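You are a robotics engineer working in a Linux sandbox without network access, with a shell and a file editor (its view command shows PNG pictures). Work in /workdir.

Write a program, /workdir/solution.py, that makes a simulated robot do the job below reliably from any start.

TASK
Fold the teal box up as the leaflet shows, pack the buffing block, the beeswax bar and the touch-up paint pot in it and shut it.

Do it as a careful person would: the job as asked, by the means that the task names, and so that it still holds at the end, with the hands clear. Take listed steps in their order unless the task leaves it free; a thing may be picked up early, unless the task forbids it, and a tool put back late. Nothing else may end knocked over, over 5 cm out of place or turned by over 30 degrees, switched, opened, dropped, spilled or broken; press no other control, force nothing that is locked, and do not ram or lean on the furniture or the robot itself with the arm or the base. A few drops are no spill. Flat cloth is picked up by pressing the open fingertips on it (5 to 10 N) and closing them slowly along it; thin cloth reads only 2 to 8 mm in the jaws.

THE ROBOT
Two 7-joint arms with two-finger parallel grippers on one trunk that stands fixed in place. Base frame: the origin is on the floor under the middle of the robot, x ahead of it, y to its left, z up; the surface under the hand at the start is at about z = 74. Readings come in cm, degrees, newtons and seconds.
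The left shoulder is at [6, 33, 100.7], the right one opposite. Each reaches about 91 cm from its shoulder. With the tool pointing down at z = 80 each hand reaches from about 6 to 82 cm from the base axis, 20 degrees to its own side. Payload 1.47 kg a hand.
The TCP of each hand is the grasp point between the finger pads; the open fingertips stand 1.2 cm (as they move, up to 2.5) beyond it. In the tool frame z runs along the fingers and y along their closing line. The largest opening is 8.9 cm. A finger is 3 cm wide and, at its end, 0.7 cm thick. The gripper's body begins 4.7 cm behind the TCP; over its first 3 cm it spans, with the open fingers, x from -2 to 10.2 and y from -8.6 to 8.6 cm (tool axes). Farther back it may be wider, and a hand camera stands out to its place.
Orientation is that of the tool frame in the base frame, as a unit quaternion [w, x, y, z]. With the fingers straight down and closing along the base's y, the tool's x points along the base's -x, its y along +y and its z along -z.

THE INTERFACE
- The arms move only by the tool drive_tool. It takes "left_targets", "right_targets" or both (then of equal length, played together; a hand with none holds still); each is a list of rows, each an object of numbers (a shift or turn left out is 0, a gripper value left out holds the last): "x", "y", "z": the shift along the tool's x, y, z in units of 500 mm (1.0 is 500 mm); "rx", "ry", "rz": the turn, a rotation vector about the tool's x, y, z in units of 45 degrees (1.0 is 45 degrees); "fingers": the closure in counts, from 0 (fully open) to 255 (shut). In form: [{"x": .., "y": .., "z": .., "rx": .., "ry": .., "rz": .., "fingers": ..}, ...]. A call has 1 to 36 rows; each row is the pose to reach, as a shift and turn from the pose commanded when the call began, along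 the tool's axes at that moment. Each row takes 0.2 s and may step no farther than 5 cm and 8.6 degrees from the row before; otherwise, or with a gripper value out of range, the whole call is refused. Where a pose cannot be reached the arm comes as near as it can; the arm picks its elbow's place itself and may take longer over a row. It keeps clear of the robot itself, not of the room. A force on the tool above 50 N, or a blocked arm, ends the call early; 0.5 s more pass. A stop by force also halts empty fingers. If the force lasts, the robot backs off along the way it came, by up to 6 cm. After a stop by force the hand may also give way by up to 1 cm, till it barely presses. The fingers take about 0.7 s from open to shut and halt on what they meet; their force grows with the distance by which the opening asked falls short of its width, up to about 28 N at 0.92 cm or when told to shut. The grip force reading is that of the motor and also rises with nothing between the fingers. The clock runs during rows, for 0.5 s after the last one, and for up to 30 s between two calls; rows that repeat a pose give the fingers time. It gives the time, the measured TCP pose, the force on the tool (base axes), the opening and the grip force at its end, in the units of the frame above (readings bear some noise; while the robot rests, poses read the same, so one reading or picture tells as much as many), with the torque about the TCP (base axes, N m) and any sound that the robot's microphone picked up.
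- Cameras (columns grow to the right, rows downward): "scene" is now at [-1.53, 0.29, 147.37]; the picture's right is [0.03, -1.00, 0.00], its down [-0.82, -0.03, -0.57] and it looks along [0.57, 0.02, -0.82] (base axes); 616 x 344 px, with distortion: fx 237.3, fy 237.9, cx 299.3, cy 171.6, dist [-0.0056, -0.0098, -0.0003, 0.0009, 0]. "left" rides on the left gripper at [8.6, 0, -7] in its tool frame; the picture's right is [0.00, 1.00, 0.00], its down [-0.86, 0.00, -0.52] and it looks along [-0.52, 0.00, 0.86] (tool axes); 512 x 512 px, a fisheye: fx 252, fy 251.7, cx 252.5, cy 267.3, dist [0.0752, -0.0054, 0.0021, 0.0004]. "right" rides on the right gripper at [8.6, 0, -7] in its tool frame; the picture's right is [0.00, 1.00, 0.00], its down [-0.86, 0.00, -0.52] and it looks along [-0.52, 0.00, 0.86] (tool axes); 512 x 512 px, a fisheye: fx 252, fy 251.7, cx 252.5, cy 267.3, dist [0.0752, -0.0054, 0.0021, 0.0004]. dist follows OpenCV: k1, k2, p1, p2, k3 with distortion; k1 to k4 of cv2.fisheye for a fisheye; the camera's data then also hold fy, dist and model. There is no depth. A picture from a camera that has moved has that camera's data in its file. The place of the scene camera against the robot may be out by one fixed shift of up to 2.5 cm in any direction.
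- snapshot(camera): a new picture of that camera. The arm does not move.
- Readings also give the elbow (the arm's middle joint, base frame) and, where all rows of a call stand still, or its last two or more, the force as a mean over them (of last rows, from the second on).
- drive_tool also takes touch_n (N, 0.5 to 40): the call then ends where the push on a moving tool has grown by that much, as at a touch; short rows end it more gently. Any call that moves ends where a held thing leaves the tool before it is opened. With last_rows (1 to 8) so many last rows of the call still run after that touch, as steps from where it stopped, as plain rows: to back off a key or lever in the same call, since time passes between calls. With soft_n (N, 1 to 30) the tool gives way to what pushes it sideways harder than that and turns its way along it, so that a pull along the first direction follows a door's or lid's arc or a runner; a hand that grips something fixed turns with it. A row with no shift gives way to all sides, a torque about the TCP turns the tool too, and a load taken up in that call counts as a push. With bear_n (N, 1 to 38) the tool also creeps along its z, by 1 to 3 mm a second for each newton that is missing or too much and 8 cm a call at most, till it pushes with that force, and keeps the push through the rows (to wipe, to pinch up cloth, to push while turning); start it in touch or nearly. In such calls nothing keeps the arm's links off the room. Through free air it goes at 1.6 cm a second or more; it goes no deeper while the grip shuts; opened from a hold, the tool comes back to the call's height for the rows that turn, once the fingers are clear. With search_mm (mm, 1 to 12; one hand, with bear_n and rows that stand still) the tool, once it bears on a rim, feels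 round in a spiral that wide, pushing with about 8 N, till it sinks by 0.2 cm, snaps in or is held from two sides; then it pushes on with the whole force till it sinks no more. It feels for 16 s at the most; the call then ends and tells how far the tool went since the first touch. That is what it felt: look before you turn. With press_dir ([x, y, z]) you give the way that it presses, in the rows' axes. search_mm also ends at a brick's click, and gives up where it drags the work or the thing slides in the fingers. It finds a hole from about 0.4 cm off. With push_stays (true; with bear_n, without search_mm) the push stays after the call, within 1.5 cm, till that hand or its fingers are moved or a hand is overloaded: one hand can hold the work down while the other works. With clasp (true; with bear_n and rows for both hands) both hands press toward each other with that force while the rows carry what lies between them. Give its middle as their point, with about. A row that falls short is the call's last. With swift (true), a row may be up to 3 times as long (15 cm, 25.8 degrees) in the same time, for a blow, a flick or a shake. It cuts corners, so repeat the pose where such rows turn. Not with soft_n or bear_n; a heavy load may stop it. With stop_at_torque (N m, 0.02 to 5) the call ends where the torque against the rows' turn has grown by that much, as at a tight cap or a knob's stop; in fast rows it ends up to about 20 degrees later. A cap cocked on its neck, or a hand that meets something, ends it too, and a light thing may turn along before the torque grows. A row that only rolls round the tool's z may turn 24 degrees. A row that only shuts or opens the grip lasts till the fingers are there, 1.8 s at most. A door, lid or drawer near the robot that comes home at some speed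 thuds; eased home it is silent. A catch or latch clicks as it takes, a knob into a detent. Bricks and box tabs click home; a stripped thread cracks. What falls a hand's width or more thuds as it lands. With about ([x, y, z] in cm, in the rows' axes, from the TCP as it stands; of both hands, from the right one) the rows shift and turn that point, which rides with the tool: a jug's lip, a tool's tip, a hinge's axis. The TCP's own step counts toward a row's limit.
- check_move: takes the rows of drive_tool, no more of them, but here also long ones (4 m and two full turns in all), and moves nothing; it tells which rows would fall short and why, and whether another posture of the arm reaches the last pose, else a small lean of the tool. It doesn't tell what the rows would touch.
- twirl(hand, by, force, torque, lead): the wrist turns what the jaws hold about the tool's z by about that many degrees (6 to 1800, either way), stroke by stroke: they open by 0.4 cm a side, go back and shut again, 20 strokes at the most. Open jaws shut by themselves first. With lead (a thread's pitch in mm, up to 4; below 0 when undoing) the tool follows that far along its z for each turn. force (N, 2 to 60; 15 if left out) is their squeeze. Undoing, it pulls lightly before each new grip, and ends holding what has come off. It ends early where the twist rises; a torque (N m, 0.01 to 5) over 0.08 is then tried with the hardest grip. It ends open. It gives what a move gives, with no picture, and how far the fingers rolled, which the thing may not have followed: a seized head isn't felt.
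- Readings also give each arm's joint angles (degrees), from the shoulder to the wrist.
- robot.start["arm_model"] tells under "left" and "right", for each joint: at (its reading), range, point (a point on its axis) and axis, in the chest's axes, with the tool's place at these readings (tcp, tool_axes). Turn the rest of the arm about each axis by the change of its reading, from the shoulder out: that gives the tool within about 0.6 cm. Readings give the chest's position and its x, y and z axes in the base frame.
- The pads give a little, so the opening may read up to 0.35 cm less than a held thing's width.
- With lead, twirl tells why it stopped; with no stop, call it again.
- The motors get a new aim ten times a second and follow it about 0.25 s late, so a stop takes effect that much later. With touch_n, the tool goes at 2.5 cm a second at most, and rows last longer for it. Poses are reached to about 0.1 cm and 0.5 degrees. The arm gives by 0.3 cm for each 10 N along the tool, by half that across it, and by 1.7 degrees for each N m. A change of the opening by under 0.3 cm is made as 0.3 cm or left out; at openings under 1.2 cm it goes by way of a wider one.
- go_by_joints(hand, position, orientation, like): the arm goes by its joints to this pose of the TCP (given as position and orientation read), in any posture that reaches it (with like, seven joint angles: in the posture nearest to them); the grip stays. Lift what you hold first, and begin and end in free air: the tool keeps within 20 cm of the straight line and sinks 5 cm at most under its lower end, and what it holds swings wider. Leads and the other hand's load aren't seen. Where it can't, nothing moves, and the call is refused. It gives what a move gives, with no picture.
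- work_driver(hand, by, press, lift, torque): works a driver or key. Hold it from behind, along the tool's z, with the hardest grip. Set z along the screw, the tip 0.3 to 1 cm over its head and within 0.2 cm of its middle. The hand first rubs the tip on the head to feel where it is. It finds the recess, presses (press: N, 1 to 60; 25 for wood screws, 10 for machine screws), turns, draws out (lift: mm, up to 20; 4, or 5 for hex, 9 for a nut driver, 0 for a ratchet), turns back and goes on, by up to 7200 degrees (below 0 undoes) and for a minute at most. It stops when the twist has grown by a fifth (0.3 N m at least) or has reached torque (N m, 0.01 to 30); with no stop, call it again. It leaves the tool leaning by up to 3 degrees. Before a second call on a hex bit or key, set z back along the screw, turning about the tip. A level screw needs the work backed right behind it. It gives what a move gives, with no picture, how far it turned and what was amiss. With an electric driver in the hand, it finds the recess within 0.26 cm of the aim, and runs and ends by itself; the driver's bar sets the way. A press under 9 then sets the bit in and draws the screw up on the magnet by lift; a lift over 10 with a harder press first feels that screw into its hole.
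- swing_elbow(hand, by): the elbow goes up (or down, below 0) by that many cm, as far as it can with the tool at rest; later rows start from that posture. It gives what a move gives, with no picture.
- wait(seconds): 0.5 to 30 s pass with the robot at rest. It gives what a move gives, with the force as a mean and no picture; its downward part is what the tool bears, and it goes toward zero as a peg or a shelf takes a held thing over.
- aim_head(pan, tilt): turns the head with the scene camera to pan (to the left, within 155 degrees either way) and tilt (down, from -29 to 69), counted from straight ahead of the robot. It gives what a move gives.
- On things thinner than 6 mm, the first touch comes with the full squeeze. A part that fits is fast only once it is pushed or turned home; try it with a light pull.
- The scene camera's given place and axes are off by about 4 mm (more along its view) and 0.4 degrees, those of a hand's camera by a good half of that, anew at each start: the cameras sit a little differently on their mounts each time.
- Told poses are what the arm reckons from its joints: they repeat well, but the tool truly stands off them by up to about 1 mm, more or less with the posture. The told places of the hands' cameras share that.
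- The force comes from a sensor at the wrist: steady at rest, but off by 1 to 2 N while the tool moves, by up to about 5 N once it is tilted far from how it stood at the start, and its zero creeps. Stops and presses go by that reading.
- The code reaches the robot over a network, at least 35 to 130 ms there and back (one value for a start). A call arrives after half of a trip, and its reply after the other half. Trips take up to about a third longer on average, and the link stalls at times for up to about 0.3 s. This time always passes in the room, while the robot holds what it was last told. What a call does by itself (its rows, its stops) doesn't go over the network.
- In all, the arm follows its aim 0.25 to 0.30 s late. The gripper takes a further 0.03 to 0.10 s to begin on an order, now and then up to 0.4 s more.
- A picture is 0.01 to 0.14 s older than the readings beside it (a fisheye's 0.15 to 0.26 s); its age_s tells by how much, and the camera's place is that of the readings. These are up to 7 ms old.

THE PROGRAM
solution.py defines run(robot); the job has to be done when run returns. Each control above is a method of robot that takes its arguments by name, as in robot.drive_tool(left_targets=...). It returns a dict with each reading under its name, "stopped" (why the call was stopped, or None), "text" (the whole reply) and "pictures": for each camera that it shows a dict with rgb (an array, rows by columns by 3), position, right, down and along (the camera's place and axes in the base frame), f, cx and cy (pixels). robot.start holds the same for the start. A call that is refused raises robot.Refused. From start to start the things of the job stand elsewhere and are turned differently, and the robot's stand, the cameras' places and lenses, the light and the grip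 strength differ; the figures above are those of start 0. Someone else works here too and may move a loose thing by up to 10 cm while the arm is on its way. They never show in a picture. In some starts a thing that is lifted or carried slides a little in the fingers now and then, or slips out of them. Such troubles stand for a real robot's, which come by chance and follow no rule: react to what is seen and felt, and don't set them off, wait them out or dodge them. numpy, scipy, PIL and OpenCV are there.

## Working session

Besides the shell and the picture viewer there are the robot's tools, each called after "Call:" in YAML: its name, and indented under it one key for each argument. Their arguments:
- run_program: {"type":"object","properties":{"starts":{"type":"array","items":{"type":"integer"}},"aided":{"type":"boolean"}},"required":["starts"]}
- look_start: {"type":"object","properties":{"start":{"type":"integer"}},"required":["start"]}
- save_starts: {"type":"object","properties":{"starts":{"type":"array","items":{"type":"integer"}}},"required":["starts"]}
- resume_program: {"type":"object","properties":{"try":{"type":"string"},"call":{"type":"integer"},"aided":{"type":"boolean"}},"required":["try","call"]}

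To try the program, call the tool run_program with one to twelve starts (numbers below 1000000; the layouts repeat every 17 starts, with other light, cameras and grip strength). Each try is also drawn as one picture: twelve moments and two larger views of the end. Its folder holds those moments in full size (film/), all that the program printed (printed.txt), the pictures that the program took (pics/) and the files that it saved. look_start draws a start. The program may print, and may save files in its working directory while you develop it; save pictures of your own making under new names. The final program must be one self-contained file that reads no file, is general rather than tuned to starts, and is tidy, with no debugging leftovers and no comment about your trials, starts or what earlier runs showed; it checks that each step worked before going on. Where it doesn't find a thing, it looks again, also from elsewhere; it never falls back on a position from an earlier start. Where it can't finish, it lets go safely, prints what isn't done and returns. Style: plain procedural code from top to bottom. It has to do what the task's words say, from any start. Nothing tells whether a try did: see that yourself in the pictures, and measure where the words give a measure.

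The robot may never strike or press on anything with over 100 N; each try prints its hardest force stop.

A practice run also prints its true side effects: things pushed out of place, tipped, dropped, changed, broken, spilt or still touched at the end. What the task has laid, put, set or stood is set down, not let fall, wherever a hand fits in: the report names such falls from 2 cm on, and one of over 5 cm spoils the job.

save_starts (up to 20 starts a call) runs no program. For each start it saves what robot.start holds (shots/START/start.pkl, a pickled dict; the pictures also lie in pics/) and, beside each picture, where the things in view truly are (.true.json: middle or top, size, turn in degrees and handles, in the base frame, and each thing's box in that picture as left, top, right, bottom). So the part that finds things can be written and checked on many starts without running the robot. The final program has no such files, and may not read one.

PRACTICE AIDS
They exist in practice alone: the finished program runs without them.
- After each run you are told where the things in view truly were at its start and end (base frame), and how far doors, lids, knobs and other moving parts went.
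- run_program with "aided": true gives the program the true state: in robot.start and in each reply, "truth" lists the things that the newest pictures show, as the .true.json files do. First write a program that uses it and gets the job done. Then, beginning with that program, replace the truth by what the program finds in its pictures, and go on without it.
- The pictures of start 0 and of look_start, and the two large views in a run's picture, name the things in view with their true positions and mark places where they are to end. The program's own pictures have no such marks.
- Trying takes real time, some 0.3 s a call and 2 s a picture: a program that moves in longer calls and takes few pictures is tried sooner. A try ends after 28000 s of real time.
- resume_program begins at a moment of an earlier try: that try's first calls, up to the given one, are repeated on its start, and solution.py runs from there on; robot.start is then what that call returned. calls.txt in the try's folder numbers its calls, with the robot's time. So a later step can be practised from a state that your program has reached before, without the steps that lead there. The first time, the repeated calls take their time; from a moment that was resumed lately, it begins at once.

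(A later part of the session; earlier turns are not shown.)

```bash
cd /workdir && sed -n 830,1220p solution.py
```

```text
            hold_beside('front wall')
            roll_front()
            met = pinch_front()
        except Trouble as trouble:
            print('rolling the front wall:', trouble)
        now['folds'].update(zip(('front wall', 'wall top', 'inner wall'), (90, 85, 95) if met else (50, 55, 35)))
        look(['front wall'], [] if met else ['wall top', 'inner wall'])
        if now['folds']['front wall'] > 78:
            break
    else:
        raise Trouble('the front wall does not stay up')
    now['folds'].update({name: 90 for name in PANELS if 'side' in name or 'front' in name})
    look()
    for x in (1.5, -4.7, 4.7):
        if now['clicks'] < 2:
            press_wall_top(x)
    if now['clicks'] < 2:
        print('the tabs were not both heard to click')


def grip_front(x=0.0, lean=0.0):
    """Take the front wall in the right hand."""
    move({'right': [tip(x, -7.07, z, 0, (lean, 0), 5) for z in (12, 8, 2.1)]})
    move({'right': [shifted('right', gap=0)] * 3})
    if not 0.6 < opening('right') < 1.4:
        raise Trouble('the front wall is not between the fingers')


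def move_box(goal):
    """Slide and turn the box by its front wall to a place where the next step is within reach."""
    for _ in range(4):
        if np.all(np.abs(now['box'] - goal) < [2, 2, 6]):
            return
        try:
            move({'left': [np.array([goal[0], goal[1] + 35, now['table'] + 26, 90, 0, 0, 0])]})
            grip_front()
            move({'right': [tip(0, -7.07, 2, 0, place=place) for place in np.linspace(now['box'], goal, 12)]}, step=1)
            now['box'] = np.array(goal, float)
        except Trouble as trouble:
            print('moving the box:', trouble)
        look()
    raise Trouble('the box could not be moved')


def lift_lid_by_wing():
    """Swing the lid and the back wall up by the left wing."""
    def on_wing(wall, lid=0, gap=0.0, up=0.0):
        lean = max(30 - wall - lid, -35)
        point = [0, 7.4, 0.15] + turn([wall, 0, 0]) @ ([-8.1, 4.8, 0] + turn([lid, 0, 0]) @ [0, 8.3, 1.3])
        return np.array([*tip(*(point + turn([-lean, 0, 0]) @ [0, 0, up]), 90, (5, lean))[:6], gap])
    start = now['folds']['back wall'], now['folds']['lid']
    move({'left': [on_wing(*start, 4, up) for up in (12, 5, 0)] + [on_wing(*start)] * 3})
    if not 0.15 < opening('left') < 0.7:
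        raise Trouble('the wing is not between the fingers')
    move({'left': [on_wing(*angles) for angles in np.linspace(start, [78, 0], 7)]}, step=1.5)
    pause(3)
    move({'left': [on_wing(angle) for angle in (65, 52, 40)]}, step=1.5)
    move({'left': [on_wing(40, 0, 4)] * 3 + [on_wing(40, 0, 4, 6)]})


def raise_back():
    """Crease the back wall, so that it stays up with the lid far enough for a finger to get beneath."""
    for _ in range(5):
        try:
            grip_front(3, 25)
            lift_lid_by_wing()
            now['folds']['back wall'] = 32
        except Trouble as trouble:
            print('raising the back wall:', trouble)
        look(['back wall', 'lid'], ['flap'])
        if now['folds']['back wall'] > 22:
            return
    raise Trouble('the back wall does not stay up')


def fold_box():
    for hand in HANDS:
        crease(f'{hand} side', 158, 30, 90)
    for hand in HANDS:
        fold_ears(hand)
    raise_front()
    lock_front()
    y = free_place(WORK_YAW)[1]
    move_box([35, y, WORK_YAW])
    for hand in HANDS:
        crease(f'{hand} wing', 185, 10, 103)
    move_box([max(40, now['edge'] + 11), y, 0])
    crease('flap', 115, 0.5, 55)
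    raise_back()


# ---------------------------------------------------------------- packing

TABLE = (0, 0, 0)
BEFORE_BOX = -13.8
WALLS = [((0, -7.1), (17.6, 1), 0), ((-8.65, 0), (0.4, 15), 0), ((8.65, 0), (0.4, 15), 0), ((0, 17), (17.6, 20), 0)]


def view_over(x, y, z):
    """A picture of that spot from the right hand, with the elbow turned away from the wall beside the table."""
    pose = tip(x + 4, y, z, 0, gap=8.87, place=TABLE)
    take_posture('right', pose, np.interp(x, (33, 47), (35, -15)))
    move({'right': [pose] * 4})
    return take_view('right')


def sight_upright(name, x, y, z, size):
    support = CARD if np.hypot(*(now['box'][:2] - [x, y])) < 17 else BOARD
    return spot_goods(view_over(x, y, z), (x, y), size, support).get(name)


def sight_tipped(name, x, y, z, size):
    """Look from two sides for a good that lies flat with either face up, or on its side, and note how it lies."""
    views = [view_over(x - 4, y, z)]
    move({'right': [now['pose']['right'] + [0, 0, 0, 165, 0, 0, 0]] * 4})
    views.append(take_view('right'))
    length, width, height, _ = GOODS[name]
    on_side = width if length > width else width / 2
    matches = []
    for support in (CARD / 2, BOARD):
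        for shape in (length, width, support + height), (length, height, support + on_side):
            _, *middle, angle = match_tipped(views, name, shape, (x, y), size, 0.25, range(0, 180, 8))
            matches.append((match_tipped(views, name, shape, middle, 1, 0.1, angle + np.arange(-8, 9, 1.5)), shape))
    (score, *place), shape = max(matches)
    if score < 0.23:
        return None
    now['tipped'][name] = shape
    return np.array(place)


def find_good(name):
    """Look for a good where it was last seen, else all over the table, and measure it from close above.
    If its top is nowhere to be seen, it may have fallen over."""
    raise_hands(12)
    last = [(*now['goods'][name][:2], 14, 13)] if name in now['goods'] else []
    for sight in [sight_tipped] if name in now['tipped'] else [sight_upright, sight_tipped]:
        for x, y, z, size in last + [(45, -15, 30, 30), (55, -8, 24, 22), (35, -15, 24, 22), (40, 8, 24, 20)]:
            for _ in range(3):
                place = sight(name, x, y, z, size)
                if place is None:
                    break
                now['goods'][name] = place
                if z < 15 and np.hypot(place[0] - x, place[1] - y) < 4:
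                    return
                x, y, z, size = *place[:2], 14, 8
    raise Trouble(f'the {name} is not to be seen')


def footprint(name):
    """A good as seen from above, in the box frame: middle, size and turn."""
    x, y, angle = now['goods'][name]
    return to_box([x, y, 0])[:2], now['tipped'].get(name, GOODS[name])[:2], angle - now['box'][2]


def overlap(rectangle, others):
    return sum(cv2.intersectConvexConvex(cv2.boxPoints(rectangle), cv2.boxPoints(other))[0] for other in others)


def choose_grip(name, misses):
    """The grip that keeps the fingers clearest of the walls and the other goods, or the next best after each miss.
    Gives its place and heading, the width gripped, the opening, and whether it is the plain one across the middle."""
    middle, (length, width), angle = footprint(name)
    if length == width:
        choices = [(0, heading, width, play) for play in (2, 1.2) for heading in (0, -90, 45, -45)]
    else:
        choices = [(0, angle, width, play) for play in (2, 1.2)]
        choices += [choice for shift in (0, 1, -1) for choice in
                    [(0.6 * shift, angle + 90, length, 1.6), (1.8 * shift, angle, width, 1.6)]]
    grips, others = [], [footprint(other) for other in now['goods'] if other != name]
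    for shift, heading, span, play in choices:
        spot = middle + shift * np.array([cos(heading), sin(heading)])
        crowding = (overlap((spot, (3.4, span + play + 3.6), heading), WALLS)
                    + overlap((spot, (3.2, span + play + 1.8), heading), others))
        plain = not shift and span == width
        grips.append((round(crowding), len(grips), spot, wrap(heading, 180), span, span + play, plain))
    return sorted(grips)[misses % len(grips)][2:]


def pick_up(name, misses):
    """Feel for the surface on both sides of a good, and grip it just above. Tells whether the grip is the plain one."""
    spot, heading, span, gap, plain = choose_grip(name, misses)
    move({'right': [tip(*spot, z, heading, gap=gap) for z in (10, 6)]})
    move({'right': [tip(*spot, -0.4, heading, gap=gap)]}, step=0.4, touch_n=3)
    grip = tip(*spot, max(felt_tip('right')[2], 0) + 0.3, heading, gap=span)
    move({'right': [np.array([*grip[:6], gap])] * 2 + [np.array([*grip[:6], 0])] * 4})
    if not -0.6 < opening('right') - span < 0.4:
        raise Trouble('it is not between the fingers')
    return plain


def free_spot():
    """A spot before the box with room for the fingers all round."""
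    taken = [footprint(name) for name in now['goods']]
    return min([(x, BEFORE_BOX) for x in (0, 8, -6, 15)], key=lambda spot: overlap((spot, (9, 9), 0), taken))


def set_down():
    """Lower what the right hand holds until it is borne, and let go. Gives the fingertips' height there."""
    move({'right': [shifted('right', z=-0.3 - felt_tip('right')[2])]}, step=0.4, touch_n=4)
    height = felt_tip('right')[2]
    move({'right': [shifted('right', z=0.1, gap=min(opening('right') + 1, 8.87))] * 4})
    move({'right': [shifted('right', z=12 - height)]}, step=3)
    return height


def carry(name, x, y):
    """Carry the good, low over the table and then over the middle of the front wall, and set it down at x, y."""
    near = np.abs(felt_tip('right')[:2]).max() < 13
    path = [shifted('right', z=(7 if near else 5) - felt_tip('right')[2])]
    path += [tip(0, BEFORE_BOX, z, 0) for z in (5, 7) if not near]
    path += [tip(0, y, 7, 0), tip(x, y, 7, 0), tip(x, y, 3.8, 0)]
    width = opening('right')
    try:
        move({'right': path}, step=2.5, loaded=True)
    finally:
        now['goods'][name] = now['pose']['right'][[0, 1, 3]]
    if opening('right') < width - 1:
        raise Trouble('it slipped out of the fingers')
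    if set_down() > 2:
        raise Trouble('it came down on something')


def goods_in_box():
    """Look into the box. Tells for each good that lies there whether it is at its place."""
    seen = spot_goods(look(loose=['back wall', 'lid'])[1], now['box'][:2], 9, CARD)
    now['goods'].update(seen)
    return {name: np.linalg.norm(middle - GOODS[name][3]) < 1.1 and abs(wrap(angle, 180)) * (length > width) < 12
            for name in seen for middle, (length, width), angle in [footprint(name)] if np.abs(middle).max() < 7}


def pack_goods():
    """Put in one good after the other. One that lies in the box, but was not set down at its place, comes first.
    One that can only be gripped awkwardly, or that wedges another in, is set down before the box and taken anew."""
    waiting, inside, misses, set_in = list(GOODS), {}, dict.fromkeys(GOODS, 0), set()
    for _ in range(20):
        name = waiting[0]
        in_the_way = [other for other in inside if other != name and misses[name] > 1
                      and np.linalg.norm(footprint(other)[0] - footprint(name)[0]) < 5]
        name = in_the_way[0] if in_the_way else name
        set_in.discard(name)
        try:
            find_good(name)
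            misses[name] += 1
            plain = pick_up(name, misses[name] - 1)
            misses[name] = 0
            carry(name, *(GOODS[name][3] if plain and not in_the_way else free_spot()))
            set_in.add(name)
        except Trouble as trouble:
            print(f'packing the {name}:', trouble)
        inside = goods_in_box()
        waiting = [name for name in inside if not (inside[name] and name in set_in)]
        waiting += [name for name in GOODS if name not in inside]
        if not waiting:
            return
    raise Trouble(f'the {waiting[0]} is not at its place in the box')


# ---------------------------------------------------------------- shutting

def before_front(y, z, lean):
    """The right hand's pose with the back of its fingertips at that point, facing the box."""
    return tip(0, y, z, 0, (0, -lean), spot=(0, -0.7))


def behind_lid(y, z, lean):
    """The left hand's pose with the foot of its fingers' flat side at that point, behind the lid."""
    return tip(0, y, z, 90, (0, lean), spot=(-1.45, 0))


def lid_point(angle, along):
    """The y and z of the lid's outside, so far from its crease, when it is ajar by that angle."""
    return np.array([7.4 - along * cos(angle) + 0.15 * sin(angle), 4.95 + along * sin(angle) + 0.15 * cos(angle)])


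def astride_lid(angle, fold, along, up=0.0):
    """The right hand's pose with one fingertip on the lid and the other on the flap, so far from its crease."""
    far = lid_point(angle, 11)
    near = lid_point(angle, 13.95) + along * np.array([-cos(fold - angle), -sin(fold - angle)])
    y, z = far - near
    return tip(0, *((far + near) / 2 + [0, up]), 0, (0, -np.degrees(np.arctan2(z, y))), np.hypot(y, z))


def swing_lid_over():
    """The left hand pushes the lid up and over from behind, while the right one backs the front wall.
    If the lid's crease has gone soft, the back wall is pushed up by its own edge."""
    def at_lid_end(angle, away=0.0):
        lean = np.interp(angle, (45, 75), (30, 20))
        y, z = 18.6 * np.array([cos(angle), sin(angle)]) - 5 * np.array([sin(lean), cos(lean)])
        return behind_lid(7.4 + y + away, max(z, 2), lean)
    wall, lid = now['folds']['back wall'], now['folds']['lid']
    start = min(wall + 0.75 * lid, 70)
    move({'right': [before_front(-10, 12, 30), before_front(-9, 3, 48), before_front(-7.6, 3, 48)]}, step=2)
    move({'left': [behind_lid(20, 22, 0), behind_lid(33, 20, 10), at_lid_end(start, 7)]})
    move({'left': [at_lid_end(angle) for angle in np.linspace(start, 87 if lid < 22 else 70, 7)]}, step=1)
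    if lid >= 22:
        angles = np.linspace(max(wall, 30), 88, 6)
        move({'left': [behind_lid(7.3 + 4.8 * cos(angle), 4.8 * sin(angle) - 1, 20) for angle in angles]}, step=1)
    move({'left': [behind_lid(*lid_point(angle, 4), 20) for angle in (88, 65, 45, 23)]}, step=0.5)


def tuck_flap():
    """The right hand takes the lid over, and pinches the flap in and down while the left one backs the box."""
    move({'right': [before_front(-11, 4, 48), before_front(-13, 12, 20), astride_lid(23, 45, 3.6, 3)]}, step=2)
    move({'right': [astride_lid(21, 45, 3.6)]}, step=0.5)
    move({'left': [behind_lid(y, z, 6) for y, z in ((6, 9), (9.5, 8), (9.5, 4.1), (7.4, 4.1))]}, step=1)
    for stage in (22, 75, 3), (22, 97, 2.8), (22, 116, 2.8), (17, 120, 2.3), (12, 120, 1.7):
        move({'right': [astride_lid(*stage)] * 2}, step=0.3)
    for angle, gap, lean in (9, 3.1, 22), (7, 3.7, 12), (5, 4.4, 5), (2, 5.2, 5), (-1, 5.2, 5):
        move({'right': [tip(0, *lid_point(angle, 11), 0, (0, -lean), gap, (0, -gap / 2))] * 2}, step=0.3)
        if felt_force('right')[2] > 12:
            raise Trouble('the flap does not go in')
    move({'left': [shifted('left', y=2)], 'right': [shifted('right', z=3)]}, step=0.4)


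def press_lid():
    move({'right': [tip(0, -4, z, 0) for z in (14, 9.5)]})
    move({'right': [tip(0, -4, 4.8, 0)]}, step=0.3, touch_n=12)


def shut_box():
    """Shut the lid. It stays down only if its flap and wings are inside; a flap that is partly in is pressed home."""
    shut = {'back wall': 88, 'lid': 91, 'flap': 88, 'left wing': 90, 'right wing': 90}
    sprung = dict(now['folds'], **{'back wall': 46, 'lid': 50, 'flap': 50})
    place, ajar = now['box'].copy(), 180
    for _ in range(5):
        try:
            if ajar > 16:
                move_box(place)
                swing_lid_over()
                tuck_flap()
            else:
                press_lid()
        except Trouble as trouble:
            print('shutting the lid:', trouble)
        look(loose=['back wall', 'lid', 'flap'], guesses=[shut, sprung, {}])
        ajar = 180 - now['folds']['back wall'] - now['folds']['lid']
        if ajar < 7:
            return
    raise Trouble('the lid does not stay shut')


# ---------------------------------------------------------------- the job

def get_ready(robot):
    now.update(robot=robot, reply=robot.start, table=74.0, box=np.array([50.0, 15.0, -90.0]), clicks=0,
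               goods={}, tipped={}, folds={name: 0 for name in PANELS},
               mounts={hand: np.zeros(6) for hand in HANDS}, pose={hand: np.zeros(7) for hand in HANDS})
    now['pose'] = {hand: measured(hand) for hand in HANDS}


def survey():
    """Find the blank, the goods and the room there is to work in."""
    for hand, pose in over_table(46).items():
        take_posture(hand, pose, ELBOW_OUT[hand])
    views = find_flat_blank(46, mounts=True)
    now['goods'] = spot_goods(views[1], (50, -17), 28, BOARD)
    for name in GOODS:
        if name not in now['goods']:
            find_good(name)
    measure_room(views)
    calibrate()
    feel_table()


def let_go():
    """Set down what may be held, and take the hands clear."""
    if opening('right') > 2 and now['pose']['right'][6] == 0:
        set_down()
    raise_hands(22)


def run(robot):
    get_ready(robot)
    steps = [('find the things', survey), ('lay the blank straight', lay_blank_straight),
             ('fold the box', fold_box), ('pack the goods', pack_goods), ('shut the box', shut_box)]
    for k, (_, step) in enumerate(steps):
        try:
            step()
        except (Trouble, robot.Refused) as trouble:
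            print(f'Stopped, because {trouble}. Not done:', ', '.join(what for what, _ in steps[k:]))
            break
    else:
        print('The box is folded, packed and shut.')
    try:
        let_go()
    except (Trouble, robot.Refused) as trouble:
        print('The hands could not be taken clear:', trouble)
```

Call:
run_program:
  starts: [60,61,62,63,64,65,66,67,68]

```text
start 60: the program ran to its end; ended at 726 s after 327 calls; force stops 0; side effects: none; picture: runs/111_start60/film.png
truly, at the start (base frame, cm): teal box middle [41.6, 20.5, 74.1], turned -10.0 degrees; buffing block middle [34.7, -23.8, 75.9], turned -35.0 degrees; teal box inside top [41.6, 20.7, 74.3], turned -10.0 degrees; beeswax bar middle [38.7, -16.8, 75.9], turned -24.0 degrees; touch-up paint pot middle [42.6, -9.9, 76.1], turned -30.0 degrees; teal box front wall middle [39.9, 10.9, 74.1], turned to -0.0 degrees (shut 90.0, open 0.0); teal box wall top middle [39.4, 8.2, 74.1], turned to -0.0 degrees (shut 90.0, open 0.0); teal box right side middle [52.5, 18.6, 74.1], turned to 0.0 degrees (shut 90.0, open 0.0); teal box right front ear middle [50.7, 8.8, 74.1], turned to -0.0 degrees (shut 90.0, open 0.0); teal box inner wall middle [38.9, 5.5, 74.1], turned to 0.0 degrees (shut 90.0, open 0.0); small goods board middle [38.7, -16.8, 74.4], turned -30.0 degrees; teal box back wall middle [43.3, 30.2, 74.1], turned to -0.0 degrees (shut 90.0, open 0.0); teal box left side middle [30.7, 22.5, 74.1], turned to 0.0 degrees (shut 90.0, open 0.0); teal box left front ear middle [29.0, 12.6, 74.1], turned to -0.0 degrees (shut 90.0, open 0.0); teal box right back ear middle [54.2, 28.2, 74.1], turned to 0.0 degrees (shut 90.0, open 0.0); teal box left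 back ear middle [32.4, 32.1, 74.1], turned to 0.0 degrees (shut 90.0, open 0.0)
truly, at the end (base frame, cm): teal box wall top middle [40.0, 10.0, 79.0], turned to 84.9 degrees (shut 90.0, open 0.0); teal box lid middle [40.1, 17.8, 78.9], turned to 93.1 degrees (shut 90.0, open 0.0); teal box lid flap middle [40.0, 10.9, 76.9], turned to 86.6 degrees (shut 90.0, open 0.0); teal box inner wall middle [40.0, 10.4, 76.6], turned to 94.2 degrees (shut 90.0, open 0.0); teal box front wall middle [40.0, 9.7, 76.6], turned to 89.4 degrees (shut 90.0, open 0.0); teal box left side middle [31.4, 17.2, 76.6], turned to 90.4 degrees (shut 90.0, open 0.0); teal box right side middle [48.7, 17.1, 76.6], turned to 90.3 degrees (shut 90.0, open 0.0); teal box back wall middle [40.1, 24.7, 76.6], turned to 87.5 degrees (shut 90.0, open 0.0); small goods board middle [38.7, -16.8, 74.4], turned -30.0 degrees
truly, parts that move: teal box front wall turns from 90 (shut) to 0 (open) degrees: -0 at the start, -0 to 90.5 on the way, 89.4 at the end; teal box wall top turns from 90 (shut) to 0 (open) degrees: -0 at the start, -0 to 98.6 on the way, 84.9 at the end; teal box right side turns from 90 (shut) to 0 (open) degrees: 0 at the start, -0.1 to 150.4 on the way, 90.3 at the end; teal box right front ear turns from 90 (shut) to 0 (open) degrees: -0 at the start, -44 to 170.2 on the way, 89.6 at the end; teal box inner wall turns from 90 (shut) to 0 (open) degrees: 0 at the start, 0 to 109.8 on the way, 94.2 at the end; teal box back wall turns from 90 (shut) to 0 (open) degrees: -0 at the start, -0.2 to 90.6 on the way, 87.5 at the end; teal box left side turns from 90 (shut) to 0 (open) degrees: 0 at the start, -0.1 to 150.6 on the way, 90.4 at the end; teal box left front ear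 turns from 90 (shut) to 0 (open) degrees: -0 at the start, -44.9 to 168.9 on the way, 89.6 at the end
The box is folded, packed and shut.

start 61: the program ran to its end; ended at 781 s after 365 calls; force stops 0; side effects: none; picture: runs/111_start61/film.png
truly, at the start (base frame, cm): teal box middle [42.3, 11.4, 74.1], turned -94.0 degrees; buffing block middle [59.4, -12.2, 75.9], turned 97.0 degrees; teal box inside top [42.5, 11.4, 74.3], turned -94.0 degrees; beeswax bar middle [51.5, -13.9, 75.9], turned 108.0 degrees; touch-up paint pot middle [43.7, -15.5, 76.1], turned 102.0 degrees; teal box left side middle [43.1, 22.4, 74.1], turned to 0.0 degrees (shut 90.0, open 0.0); teal box back wall middle [52.1, 10.7, 74.1], turned to -0.0 degrees (shut 90.0, open 0.0); teal box left back ear middle [52.8, 21.8, 74.1], turned to 0.0 degrees (shut 90.0, open 0.0); teal box front wall middle [32.5, 12.1, 74.1], turned to -0.0 degrees (shut 90.0, open 0.0); teal box left front ear middle [33.1, 23.1, 74.1], turned to -0.0 degrees (shut 90.0, open 0.0); teal box wall top middle [29.8, 12.2, 74.1], turned to -0.0 degrees (shut 90.0, open 0.0); teal box right side middle [41.6, 0.4, 74.1], turned to 0.0 degrees (shut 90.0, open 0.0); teal box inner wall middle [27.1, 12.4, 74.1], turned to 0.0 degrees (shut 90.0, open 0.0); teal box right back ear middle [51.3, -0.3, 74.1], turned to 0.0 degrees (shut 90.0, open 0.0); teal box lid middle [61.4, 10.1, 74.1], turned to 0.0 degrees (shut 90.0, open 0.0); teal box right front ear middle [31.6, 1.0, 74.1], turned to -0.0 degrees (shut 90.0, open 0.0)
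truly, at the end (base frame, cm): teal box wall top middle [39.9, 8.3, 79.0], turned to 86.0 degrees (shut 90.0, open 0.0); teal box lid middle [39.9, 16.1, 78.8], turned to 93.4 degrees (shut 90.0, open 0.0); teal box lid flap middle [39.9, 9.1, 76.8], turned to 86.3 degrees (shut 90.0, open 0.0); teal box front wall middle [39.9, 7.9, 76.6], turned to 89.4 degrees (shut 90.0, open 0.0); teal box right side middle [48.5, 15.4, 76.6], turned to 90.0 degrees (shut 90.0, open 0.0); teal box left side middle [31.3, 15.4, 76.6], turned to 91.4 degrees (shut 90.0, open 0.0); teal box back wall middle [39.9, 22.9, 76.6], turned to 87.5 degrees (shut 90.0, open 0.0); small goods board middle [51.5, -13.9, 74.4], turned 102.0 degrees
truly, parts that move: teal box left side turns from 90 (shut) to 0 (open) degrees: 0 at the start, 0 to 152.6 on the way, 91.4 at the end; teal box back wall turns from 90 (shut) to 0 (open) degrees: -0 at the start, -0.1 to 90.5 on the way, 87.5 at the end; teal box left back ear turns from 90 (shut) to 0 (open) degrees: 0 at the start, -52 to 172 on the way, 89.7 at the end; teal box front wall turns from 90 (shut) to 0 (open) degrees: -0 at the start, -0 to 90.5 on the way, 89.4 at the end; teal box left front ear turns from 90 (shut) to 0 (open) degrees: -0 at the start, -52.1 to 168.3 on the way, 89.6 at the end; teal box wall top turns from 90 (shut) to 0 (open) degrees: -0 at the start, -0 to 98.6 on the way, 86 at the end; teal box right side turns from 90 (shut) to 0 (open) degrees: 0 at the start, 0 to 149.9 on the way, 90 at the end; teal box inner wall turns from 90 (shut) to 0 (open) degrees: 0 at the start, -1.3 to 108.9 on the way, 93.2 at the end
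packing the touch-up paint pot: it is not between the fingers
The box is folded, packed and shut.

start 62: the program ran to its end; ended at 759 s after 348 calls; force stops 0; side effects: none; picture: runs/111_start62/film.png
truly, at the start (base frame, cm): teal box middle [44.6, 9.3, 74.1], turned -98.0 degrees; buffing block middle [51.2, -14.4, 75.9], turned -176.0 degrees; teal box inside top [44.8, 9.3, 74.3], turned -98.0 degrees; beeswax bar middle [52.5, -22.3, 75.9], turned -165.0 degrees; touch-up paint pot middle [53.8, -30.2, 76.1], turned -171.0 degrees; teal box left side middle [46.2, 20.3, 74.1], turned to 0.0 degrees (shut 90.0, open 0.0); teal box front wall middle [34.9, 10.7, 74.1], turned to -0.0 degrees (shut 90.0, open 0.0); teal box left front ear middle [36.3, 21.7, 74.1], turned to -0.0 degrees (shut 90.0, open 0.0); teal box back wall middle [54.3, 7.9, 74.1], turned to -0.0 degrees (shut 90.0, open 0.0); teal box wall top middle [32.2, 11.1, 74.1], turned to -0.0 degrees (shut 90.0, open 0.0); teal box left back ear middle [55.9, 18.8, 74.1], turned to 0.0 degrees (shut 90.0, open 0.0); small goods board middle [52.5, -22.3, 74.4], turned -171.0 degrees; teal box inner wall middle [29.5, 11.5, 74.1], turned to 0.0 degrees (shut 90.0, open 0.0); teal box right side middle [43.0, -1.6, 74.1], turned to 0.0 degrees (shut 90.0, open 0.0); teal box right front ear middle [33.1, -0.2, 74.1], turned to -0.0 degrees (shut 90.0, open 0.0); teal box right back ear middle [52.7, -3.0, 74.1], turned to 0.0 degrees (shut 90.0, open 0.0)
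truly, at the end (base frame, cm): teal box wall top middle [39.8, 8.5, 79.0], turned to 84.0 degrees (shut 90.0, open 0.0); teal box lid middle [39.8, 16.3, 78.9], turned to 93.2 degrees (shut 90.0, open 0.0); teal box lid flap middle [39.8, 9.3, 76.8], turned to 86.5 degrees (shut 90.0, open 0.0); teal box inner wall middle [39.8, 8.9, 76.7], turned to 95.1 degrees (shut 90.0, open 0.0); teal box front wall middle [39.8, 8.2, 76.6], turned to 89.4 degrees (shut 90.0, open 0.0); teal box left side middle [31.2, 15.5, 76.6], turned to 91.4 degrees (shut 90.0, open 0.0); teal box right side middle [48.5, 15.7, 76.6], turned to 89.3 degrees (shut 90.0, open 0.0); teal box back wall middle [39.7, 23.1, 76.6], turned to 87.5 degrees (shut 90.0, open 0.0); small goods board middle [52.5, -22.3, 74.4], turned -171.0 degrees
truly, parts that move: teal box left side turns from 90 (shut) to 0 (open) degrees: 0 at the start, -0.1 to 155.9 on the way, 91.4 at the end; teal box front wall turns from 90 (shut) to 0 (open) degrees: -0 at the start, -0 to 90.5 on the way, 89.4 at the end; teal box left front ear turns from 90 (shut) to 0 (open) degrees: -0 at the start, -63 to 167.9 on the way, 89.6 at the end; teal box back wall turns from 90 (shut) to 0 (open) degrees: -0 at the start, -0.1 to 90.6 on the way, 87.5 at the end; teal box wall top turns from 90 (shut) to 0 (open) degrees: -0 at the start, -0 to 98.3 on the way, 84 at the end; teal box left back ear turns from 90 (shut) to 0 (open) degrees: 0 at the start, -63 to 172 on the way, 89.8 at the end; teal box inner wall turns from 90 (shut) to 0 (open) degrees: 0 at the start, -1.6 to 109.1 on the way, 95.1 at the end; teal box right side turns from 90 (shut) to 0 (open) degrees: 0 at the start, 0 to 147 on the way, 89.3 at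 the end
The box is folded, packed and shut.

start 63: the program ran to its end; ended at 803 s after 349 calls; force stops 0; side effects: none; picture: runs/111_start63/film.png
truly, at the start (base frame, cm): teal box middle [52.6, 18.2, 74.1], turned 26.0 degrees; buffing block middle [44.7, -11.4, 75.9], turned 140.0 degrees; teal box inside top [52.5, 18.4, 74.3], turned 26.0 degrees; beeswax bar middle [40.0, -17.9, 75.9], turned 151.0 degrees; touch-up paint pot middle [35.4, -24.5, 76.1], turned 145.0 degrees; small goods board middle [40.0, -17.9, 74.4], turned 145.0 degrees; teal box left back ear middle [38.4, 22.1, 74.1], turned to 0.0 degrees (shut 90.0, open 0.0); teal box left side middle [42.7, 13.3, 74.1], turned to 0.0 degrees (shut 90.0, open 0.0); teal box back wall middle [48.2, 27.0, 74.1], turned to -0.0 degrees (shut 90.0, open 0.0); teal box left lid wing middle [35.0, 31.2, 74.1], turned to 0.0 degrees (shut 90.0, open 0.0); teal box lid middle [44.1, 35.4, 74.1], turned to 0.0 degrees (shut 90.0, open 0.0); teal box left front ear middle [47.1, 4.3, 74.1], turned to -0.0 degrees (shut 90.0, open 0.0); teal box front wall middle [57.0, 9.4, 74.1], turned to -0.0 degrees (shut 90.0, open 0.0); teal box right back ear middle [58.2, 31.9, 74.1], turned to 0.0 degrees (shut 90.0, open 0.0); teal box wall top middle [58.2, 6.9, 74.1], turned to -0.0 degrees (shut 90.0, open 0.0); teal box right side middle [62.5, 23.1, 74.1], turned to 0.0 degrees (shut 90.0, open 0.0)
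truly, at the end (base frame, cm): teal box wall top middle [39.8, 8.6, 79.0], turned to 85.7 degrees (shut 90.0, open 0.0); teal box lid middle [39.7, 16.4, 79.0], turned to 92.5 degrees (shut 90.0, open 0.0); teal box lid flap middle [39.8, 9.4, 77.0], turned to 87.1 degrees (shut 90.0, open 0.0); teal box front wall middle [39.8, 8.3, 76.6], turned to 89.4 degrees (shut 90.0, open 0.0); teal box left lid wing middle [31.6, 16.0, 77.1], turned to 93.6 degrees (shut 90.0, open 0.0); teal box right side middle [48.3, 15.8, 76.6], turned to 90.1 degrees (shut 90.0, open 0.0); teal box left side middle [31.1, 15.6, 76.6], turned to 90.9 degrees (shut 90.0, open 0.0); teal box back wall middle [39.6, 23.2, 76.6], turned to 87.4 degrees (shut 90.0, open 0.0); small goods board middle [40.0, -17.9, 74.4], turned 145.0 degrees
truly, parts that move: teal box left back ear turns from 90 (shut) to 0 (open) degrees: 0 at the start, -49.4 to 172 on the way, 89.7 at the end; teal box left side turns from 90 (shut) to 0 (open) degrees: 0 at the start, -0.1 to 151.9 on the way, 90.9 at the end; teal box back wall turns from 90 (shut) to 0 (open) degrees: -0 at the start, -0.1 to 90.6 on the way, 87.4 at the end; teal box left lid wing turns from 90 (shut) to 0 (open) degrees: 0 at the start, 0 to 172 on the way, 93.6 at the end; teal box lid turns from 90 (shut) to 0 (open) degrees: 0 at the start, -21.3 to 92.5 on the way, 92.5 at the end; teal box left front ear turns from 90 (shut) to 0 (open) degrees: -0 at the start, -49.5 to 167.8 on the way, 89.6 at the end; teal box front wall turns from 90 (shut) to 0 (open) degrees: -0 at the start, -0.1 to 90.6 on the way, 89.4 at the end; teal box right back ear turns from 90 (shut) to 0 (open) degrees: 0 at the start, -42 to 172 on the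 way, 89.4 at the end
The box is folded, packed and shut.

start 64: the program ran to its end; ended at 740 s after 347 calls; force stops 0; side effects: none; picture: runs/111_start64/film.png
truly, at the start (base frame, cm): teal box middle [41.1, 16.0, 74.1], turned -113.0 degrees; buffing block middle [54.2, -10.2, 75.9], turned 142.0 degrees; teal box inside top [41.2, 15.9, 74.3], turned -113.0 degrees; beeswax bar middle [49.8, -16.9, 75.9], turned 153.0 degrees; touch-up paint pot middle [45.4, -23.6, 76.1], turned 147.0 degrees; teal box back wall middle [50.1, 12.1, 74.1], turned to -0.0 degrees (shut 90.0, open 0.0); small goods board middle [49.8, -16.9, 74.4], turned 147.0 degrees; teal box right side middle [36.8, 5.8, 74.1], turned to 0.0 degrees (shut 90.0, open 0.0); teal box right back ear middle [45.8, 2.0, 74.1], turned to 0.0 degrees (shut 90.0, open 0.0); teal box left side middle [45.4, 26.1, 74.1], turned to 0.0 degrees (shut 90.0, open 0.0); teal box left back ear middle [54.4, 22.3, 74.1], turned to 0.0 degrees (shut 90.0, open 0.0); teal box lid middle [58.7, 8.5, 74.1], turned to 0.0 degrees (shut 90.0, open 0.0); teal box front wall middle [32.0, 19.8, 74.1], turned to -0.0 degrees (shut 90.0, open 0.0); teal box right lid wing middle [55.1, -0.8, 74.1], turned to 0.0 degrees (shut 90.0, open 0.0); teal box right front ear middle [27.6, 9.7, 74.1], turned to -0.0 degrees (shut 90.0, open 0.0); teal box wall top middle [29.5, 20.8, 74.1], turned to -0.0 degrees (shut 90.0, open 0.0)
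truly, at the end (base frame, cm): teal box wall top middle [40.0, 9.5, 79.0], turned to 85.3 degrees (shut 90.0, open 0.0); teal box lid middle [40.1, 17.3, 78.9], turned to 93.1 degrees (shut 90.0, open 0.0); teal box lid flap middle [40.0, 10.3, 76.9], turned to 86.6 degrees (shut 90.0, open 0.0); teal box inner wall middle [40.0, 9.8, 76.6], turned to 93.8 degrees (shut 90.0, open 0.0); teal box front wall middle [40.0, 9.1, 76.6], turned to 89.4 degrees (shut 90.0, open 0.0); teal box right side middle [48.7, 16.5, 76.6], turned to 90.3 degrees (shut 90.0, open 0.0); teal box left side middle [31.5, 16.6, 76.6], turned to 91.4 degrees (shut 90.0, open 0.0); teal box back wall middle [40.1, 24.1, 76.6], turned to 87.4 degrees (shut 90.0, open 0.0); small goods board middle [49.8, -16.9, 74.4], turned 147.0 degrees
truly, parts that move: teal box back wall turns from 90 (shut) to 0 (open) degrees: -0 at the start, -0.3 to 90.6 on the way, 87.4 at the end; teal box right side turns from 90 (shut) to 0 (open) degrees: 0 at the start, -0.1 to 150.5 on the way, 90.3 at the end; teal box right back ear turns from 90 (shut) to 0 (open) degrees: 0 at the start, -44.4 to 172 on the way, 89.4 at the end; teal box left side turns from 90 (shut) to 0 (open) degrees: 0 at the start, -0.1 to 154 on the way, 91.4 at the end; teal box left back ear turns from 90 (shut) to 0 (open) degrees: 0 at the start, -56.6 to 172 on the way, 89.7 at the end; teal box lid turns from 90 (shut) to 0 (open) degrees: 0 at the start, -22 to 93.1 on the way, 93.1 at the end; teal box front wall turns from 90 (shut) to 0 (open) degrees: -0 at the start, -0.1 to 90.6 on the way, 89.4 at the end; teal box right lid wing turns from 90 (shut) to 0 (open) degrees: 0 at the start, 0 to 172 on the way, 102.5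 at the end
The box is folded, packed and shut.

start 65: the program ran to its end; ended at 779 s after 358 calls; force stops 0; side effects: none; picture: runs/111_start65/film.png
truly, at the start (base frame, cm): teal box middle [62.3, 22.2, 74.1], turned -28.0 degrees; buffing block middle [42.5, -21.7, 75.9], turned -15.0 degrees; teal box inside top [62.4, 22.3, 74.3], turned -28.0 degrees; beeswax bar middle [43.8, -13.9, 75.9], turned -4.0 degrees; touch-up paint pot middle [45.1, -6.0, 76.1], turned -10.0 degrees; teal box left front ear middle [47.9, 18.5, 74.1], turned to -0.0 degrees (shut 90.0, open 0.0); teal box left side middle [52.6, 27.4, 74.1], turned to 0.0 degrees (shut 90.0, open 0.0); small goods board middle [43.8, -13.9, 74.4], turned -10.0 degrees; teal box front wall middle [57.7, 13.5, 74.1], turned to -0.0 degrees (shut 90.0, open 0.0); teal box wall top middle [56.5, 11.1, 74.1], turned to -0.0 degrees (shut 90.0, open 0.0); teal box inner wall middle [55.2, 8.7, 74.1], turned to 0.0 degrees (shut 90.0, open 0.0); teal box left back ear middle [57.2, 36.0, 74.1], turned to 0.0 degrees (shut 90.0, open 0.0); teal box back wall middle [66.9, 30.9, 74.1], turned to -0.0 degrees (shut 90.0, open 0.0); teal box right front ear middle [67.4, 8.2, 74.1], turned to -0.0 degrees (shut 90.0, open 0.0); teal box right side middle [72.1, 17.0, 74.1], turned to 0.0 degrees (shut 90.0, open 0.0); teal box left lid wing middle [62.6, 44.0, 74.1], turned to 0.0 degrees (shut 90.0, open 0.0)
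truly, at the end (base frame, cm): teal box wall top middle [40.0, 13.1, 79.0], turned to 83.6 degrees (shut 90.0, open 0.0); teal box lid middle [39.9, 21.0, 78.9], turned to 93.2 degrees (shut 90.0, open 0.0); teal box lid flap middle [40.0, 14.0, 76.8], turned to 86.5 degrees (shut 90.0, open 0.0); teal box inner wall middle [40.0, 13.5, 76.7], turned to 95.5 degrees (shut 90.0, open 0.0); teal box front wall middle [40.0, 12.8, 76.6], turned to 89.4 degrees (shut 90.0, open 0.0); teal box left side middle [31.3, 20.1, 76.6], turned to 90.9 degrees (shut 90.0, open 0.0); teal box right side middle [48.6, 20.4, 76.6], turned to 89.3 degrees (shut 90.0, open 0.0); teal box back wall middle [39.8, 27.8, 76.6], turned to 87.5 degrees (shut 90.0, open 0.0); small goods board middle [43.8, -13.9, 74.4], turned -10.0 degrees
truly, parts that move: teal box left front ear turns from 90 (shut) to 0 (open) degrees: -0 at the start, -48.5 to 168.8 on the way, 89.6 at the end; teal box left side turns from 90 (shut) to 0 (open) degrees: 0 at the start, -0.1 to 151.6 on the way, 90.9 at the end; teal box front wall turns from 90 (shut) to 0 (open) degrees: -0 at the start, -0 to 90.5 on the way, 89.4 at the end; teal box wall top turns from 90 (shut) to 0 (open) degrees: -0 at the start, -0 to 98.5 on the way, 83.6 at the end; teal box inner wall turns from 90 (shut) to 0 (open) degrees: 0 at the start, -0.1 to 110.1 on the way, 95.5 at the end; teal box left back ear turns from 90 (shut) to 0 (open) degrees: 0 at the start, -48.5 to 172 on the way, 89.8 at the end; teal box back wall turns from 90 (shut) to 0 (open) degrees: -0 at the start, -0.1 to 90.6 on the way, 87.5 at the end; teal box right front ear turns from 90 (shut) to 0 (open) degrees: -0 at the start, -28 to 168.9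 on the way, 89.6 at the end
packing the touch-up paint pot: it slipped out of the fingers
The box is folded, packed and shut.

start 66: the program ran to its end; ended at 725 s after 338 calls; force stops 0; side effects: none; picture: runs/111_start66/film.png
truly, at the start (base frame, cm): teal box middle [43.1, 10.7, 74.1], turned -49.0 degrees; buffing block middle [35.0, -23.9, 75.9], turned -56.0 degrees; teal box inside top [43.2, 10.9, 74.3], turned -49.0 degrees; beeswax bar middle [41.2, -18.8, 75.9], turned -45.0 degrees; touch-up paint pot middle [47.3, -13.7, 76.1], turned -51.0 degrees; small goods board middle [41.2, -18.8, 74.4], turned -51.0 degrees; teal box front wall middle [35.7, 4.3, 74.1], turned to -0.0 degrees (shut 90.0, open 0.0); teal box wall top middle [33.6, 2.5, 74.1], turned to -0.0 degrees (shut 90.0, open 0.0); teal box inner wall middle [31.6, 0.7, 74.1], turned to 0.0 degrees (shut 90.0, open 0.0); teal box left front ear middle [28.3, 12.5, 74.1], turned to -0.0 degrees (shut 90.0, open 0.0); teal box right front ear middle [42.8, -4.2, 74.1], turned to -0.0 degrees (shut 90.0, open 0.0); teal box left side middle [35.8, 19.1, 74.1], turned to 0.0 degrees (shut 90.0, open 0.0); teal box right side middle [50.4, 2.4, 74.1], turned to 0.0 degrees (shut 90.0, open 0.0); teal box back wall middle [50.5, 17.2, 74.1], turned to -0.0 degrees (shut 90.0, open 0.0); teal box left back ear middle [43.2, 25.5, 74.1], turned to 0.0 degrees (shut 90.0, open 0.0); teal box right back ear middle [57.7, 8.8, 74.1], turned to 0.0 degrees (shut 90.0, open 0.0)
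truly, at the end (base frame, cm): teal box wall top middle [40.4, 8.7, 79.0], turned to 86.2 degrees (shut 90.0, open 0.0); teal box lid middle [40.5, 16.5, 78.7], turned to 94.3 degrees (shut 90.0, open 0.0); teal box inner wall middle [40.4, 9.1, 76.6], turned to 92.9 degrees (shut 90.0, open 0.0); teal box front wall middle [40.4, 8.4, 76.6], turned to 89.4 degrees (shut 90.0, open 0.0); teal box lid flap middle [40.4, 9.6, 76.5], turned to 85.4 degrees (shut 90.0, open 0.0); teal box right side middle [49.1, 15.7, 76.6], turned to 91.4 degrees (shut 90.0, open 0.0); teal box left side middle [31.9, 16.0, 76.6], turned to 90.4 degrees (shut 90.0, open 0.0); teal box back wall middle [40.7, 23.3, 76.6], turned to 87.5 degrees (shut 90.0, open 0.0); small goods board middle [41.2, -18.8, 74.4], turned -51.0 degrees
truly, parts that move: teal box front wall turns from 90 (shut) to 0 (open) degrees: -0 at the start, -0 to 90.5 on the way, 89.4 at the end; teal box wall top turns from 90 (shut) to 0 (open) degrees: -0 at the start, -0 to 98.8 on the way, 86.2 at the end; teal box inner wall turns from 90 (shut) to 0 (open) degrees: 0 at the start, -1.6 to 109.8 on the way, 92.9 at the end; teal box left front ear turns from 90 (shut) to 0 (open) degrees: -0 at the start, -45.4 to 171.6 on the way, 89.6 at the end; teal box right front ear turns from 90 (shut) to 0 (open) degrees: -0 at the start, -51 to 168.5 on the way, 89.6 at the end; teal box left side turns from 90 (shut) to 0 (open) degrees: 0 at the start, -0.1 to 150.8 on the way, 90.4 at the end; teal box right side turns from 90 (shut) to 0 (open) degrees: 0 at the start, -0.1 to 152.3 on the way, 91.4 at the end; teal box back wall turns from 90 (shut) to 0 (open) degrees: -0 at the start, -0.3 to 90.5 on the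 way, 87.5 at the end
The box is folded, packed and shut.

start 67: the program ran to its end; ended at 752 s after 351 calls; force stops 0; side effects: none; picture: runs/111_start67/film.png
truly, at the start (base frame, cm): teal box middle [52.5, 18.8, 74.1], turned -101.0 degrees; buffing block middle [67.0, -27.1, 75.9], turned 18.0 degrees; teal box inside top [52.7, 18.8, 74.3], turned -101.0 degrees; beeswax bar middle [63.9, -19.7, 75.9], turned 29.0 degrees; touch-up paint pot middle [60.9, -12.4, 76.1], turned 23.0 degrees; teal box front wall middle [42.9, 20.7, 74.1], turned to -0.0 degrees (shut 90.0, open 0.0); teal box wall top middle [40.2, 21.2, 74.1], turned to -0.0 degrees (shut 90.0, open 0.0); teal box inner wall middle [37.6, 21.7, 74.1], turned to 0.0 degrees (shut 90.0, open 0.0); teal box right front ear middle [40.6, 9.8, 74.1], turned to -0.0 degrees (shut 90.0, open 0.0); teal box right side middle [50.4, 7.9, 74.1], turned to 0.0 degrees (shut 90.0, open 0.0); teal box left front ear middle [44.8, 31.5, 74.1], turned to -0.0 degrees (shut 90.0, open 0.0); teal box left side middle [54.6, 29.7, 74.1], turned to 0.0 degrees (shut 90.0, open 0.0); small goods board middle [63.9, -19.7, 74.4], turned 23.0 degrees; teal box back wall middle [62.2, 16.9, 74.1], turned to -0.0 degrees (shut 90.0, open 0.0); teal box right back ear middle [60.0, 6.1, 74.1], turned to 0.0 degrees (shut 90.0, open 0.0); teal box left back ear middle [64.2, 27.8, 74.1], turned to 0.0 degrees (shut 90.0, open 0.0)
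truly, at the end (base frame, cm): teal box wall top middle [39.9, 8.7, 79.0], turned to 85.5 degrees (shut 90.0, open 0.0); teal box lid middle [39.8, 16.5, 78.8], turned to 93.3 degrees (shut 90.0, open 0.0); teal box lid flap middle [39.8, 9.5, 76.8], turned to 86.4 degrees (shut 90.0, open 0.0); teal box inner wall middle [39.8, 9.1, 76.6], turned to 93.6 degrees (shut 90.0, open 0.0); teal box front wall middle [39.9, 8.3, 76.6], turned to 89.4 degrees (shut 90.0, open 0.0); teal box left side middle [31.2, 15.8, 76.6], turned to 91.1 degrees (shut 90.0, open 0.0); teal box right side middle [48.5, 15.8, 76.6], turned to 89.4 degrees (shut 90.0, open 0.0); teal box back wall middle [39.8, 23.3, 76.6], turned to 87.5 degrees (shut 90.0, open 0.0); small goods board middle [63.9, -19.7, 74.4], turned 23.0 degrees
truly, parts that move: teal box front wall turns from 90 (shut) to 0 (open) degrees: -0 at the start, -0 to 90.5 on the way, 89.4 at the end; teal box wall top turns from 90 (shut) to 0 (open) degrees: -0 at the start, -0 to 98.4 on the way, 85.5 at the end; teal box inner wall turns from 90 (shut) to 0 (open) degrees: 0 at the start, -0.3 to 109.5 on the way, 93.6 at the end; teal box right front ear turns from 90 (shut) to 0 (open) degrees: -0 at the start, -36.5 to 170.9 on the way, 89.6 at the end; teal box right side turns from 90 (shut) to 0 (open) degrees: 0 at the start, -0.1 to 148.5 on the way, 89.4 at the end; teal box left front ear turns from 90 (shut) to 0 (open) degrees: -0 at the start, -49.9 to 169.3 on the way, 89.6 at the end; teal box left side turns from 90 (shut) to 0 (open) degrees: 0 at the start, -0.1 to 152 on the way, 91.1 at the end; teal box back wall turns from 90 (shut) to 0 (open) degrees: -0 at the start, -0.1 to 90.6 on the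 way, 87.5 at the end
packing the beeswax bar: it is not between the fingers
The box is folded, packed and shut.

start 68: the program ran to its end; ended at 733 s after 343 calls; force stops 0; side effects: none; picture: runs/111_start68/film.png
truly, at the start (base frame, cm): teal box middle [48.9, 15.1, 74.1], turned -60.0 degrees; buffing block middle [52.1, -26.0, 75.9], turned 29.0 degrees; teal box inside top [49.1, 15.2, 74.3], turned -60.0 degrees; beeswax bar middle [47.6, -19.4, 75.9], turned 40.0 degrees; touch-up paint pot middle [43.1, -12.8, 76.1], turned 34.0 degrees; small goods board middle [47.6, -19.4, 74.4], turned 34.0 degrees; teal box wall top middle [38.1, 8.7, 74.1], turned to -0.0 degrees (shut 90.0, open 0.0); teal box front wall middle [40.4, 10.1, 74.1], turned to -0.0 degrees (shut 90.0, open 0.0); teal box inner wall middle [35.7, 7.4, 74.1], turned to 0.0 degrees (shut 90.0, open 0.0); teal box left front ear middle [34.7, 19.6, 74.1], turned to -0.0 degrees (shut 90.0, open 0.0); teal box right front ear middle [45.9, 0.5, 74.1], turned to -0.0 degrees (shut 90.0, open 0.0); teal box left side middle [43.3, 24.6, 74.1], turned to 0.0 degrees (shut 90.0, open 0.0); teal box right side middle [54.5, 5.5, 74.1], turned to 0.0 degrees (shut 90.0, open 0.0); teal box back wall middle [57.4, 20.0, 74.1], turned to -0.0 degrees (shut 90.0, open 0.0); teal box left back ear middle [51.8, 29.5, 74.1], turned to 0.0 degrees (shut 90.0, open 0.0); teal box right back ear middle [62.9, 10.5, 74.1], turned to 0.0 degrees (shut 90.0, open 0.0)
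truly, at the end (base frame, cm): teal box wall top middle [39.8, 8.5, 79.0], turned to 82.9 degrees (shut 90.0, open 0.0); teal box lid middle [40.0, 16.4, 78.8], turned to 93.4 degrees (shut 90.0, open 0.0); teal box lid flap middle [39.8, 9.4, 76.8], turned to 86.3 degrees (shut 90.0, open 0.0); teal box inner wall middle [39.8, 8.9, 76.7], turned to 96.2 degrees (shut 90.0, open 0.0); teal box front wall middle [39.8, 8.2, 76.6], turned to 89.4 degrees (shut 90.0, open 0.0); teal box left lid wing middle [31.9, 16.2, 77.0], turned to 93.2 degrees (shut 90.0, open 0.0); teal box right side middle [48.6, 15.5, 76.6], turned to 90.0 degrees (shut 90.0, open 0.0); teal box left side middle [31.3, 15.8, 76.6], turned to 90.1 degrees (shut 90.0, open 0.0); teal box back wall middle [40.1, 23.2, 76.6], turned to 87.5 degrees (shut 90.0, open 0.0); small goods board middle [47.6, -19.4, 74.4], turned 34.0 degrees
truly, parts that move: teal box wall top turns from 90 (shut) to 0 (open) degrees: -0 at the start, -0 to 98.2 on the way, 82.9 at the end; teal box front wall turns from 90 (shut) to 0 (open) degrees: -0 at the start, -0.1 to 90.6 on the way, 89.4 at the end; teal box inner wall turns from 90 (shut) to 0 (open) degrees: 0 at the start, -1.6 to 109.2 on the way, 96.2 at the end; teal box left front ear turns from 90 (shut) to 0 (open) degrees: -0 at the start, -42.7 to 169.2 on the way, 89.6 at the end; teal box right front ear turns from 90 (shut) to 0 (open) degrees: -0 at the start, -42.6 to 169.7 on the way, 89.6 at the end; teal box left side turns from 90 (shut) to 0 (open) degrees: 0 at the start, -0.1 to 150.1 on the way, 90.1 at the end; teal box right side turns from 90 (shut) to 0 (open) degrees: 0 at the start, -0.1 to 150 on the way, 90 at the end; teal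 box back wall turns from 90 (shut) to 0 (open) degrees: -0 at the start, -0.2 to 90.5 on the way, 87.5 at the end
The box is folded, packed and shut.
```

```bash
cd /workdir && cp solution.py dev/solution_111.py && cp -r src dev/src_111 && cat > dev/verify.py <<'EOF'
import sys, glob
from PIL import Image, ImageDraw
runs=sorted(sum([glob.glob(f'runs/{n}_start*') for n in sys.argv[1:]],[]))
W=330
cols=5
rows=(len(runs)+cols-1)//cols
out=Image.new('RGB',(W*cols,W*2*rows))
for k,r in enumerate(runs):
    p=sorted(glob.glob(r+'/pics/*_right.png'))
    for j,f in enumerate(p[-2:]):
        im=Image.open(f).convert('RGB').crop((70,40,440,410)).resize((W,W))
        ImageDraw.Draw(im).text((4,4),r[5:]+' '+f.split('/')[-1],fill=(255,0,0))
        out.paste(im,(W*(k%cols),W*(2*(k//cols)+j)))
out.save('/tmp/verify.png')
EOF
python3 dev/verify.py 111
```

```text
(no output)
```

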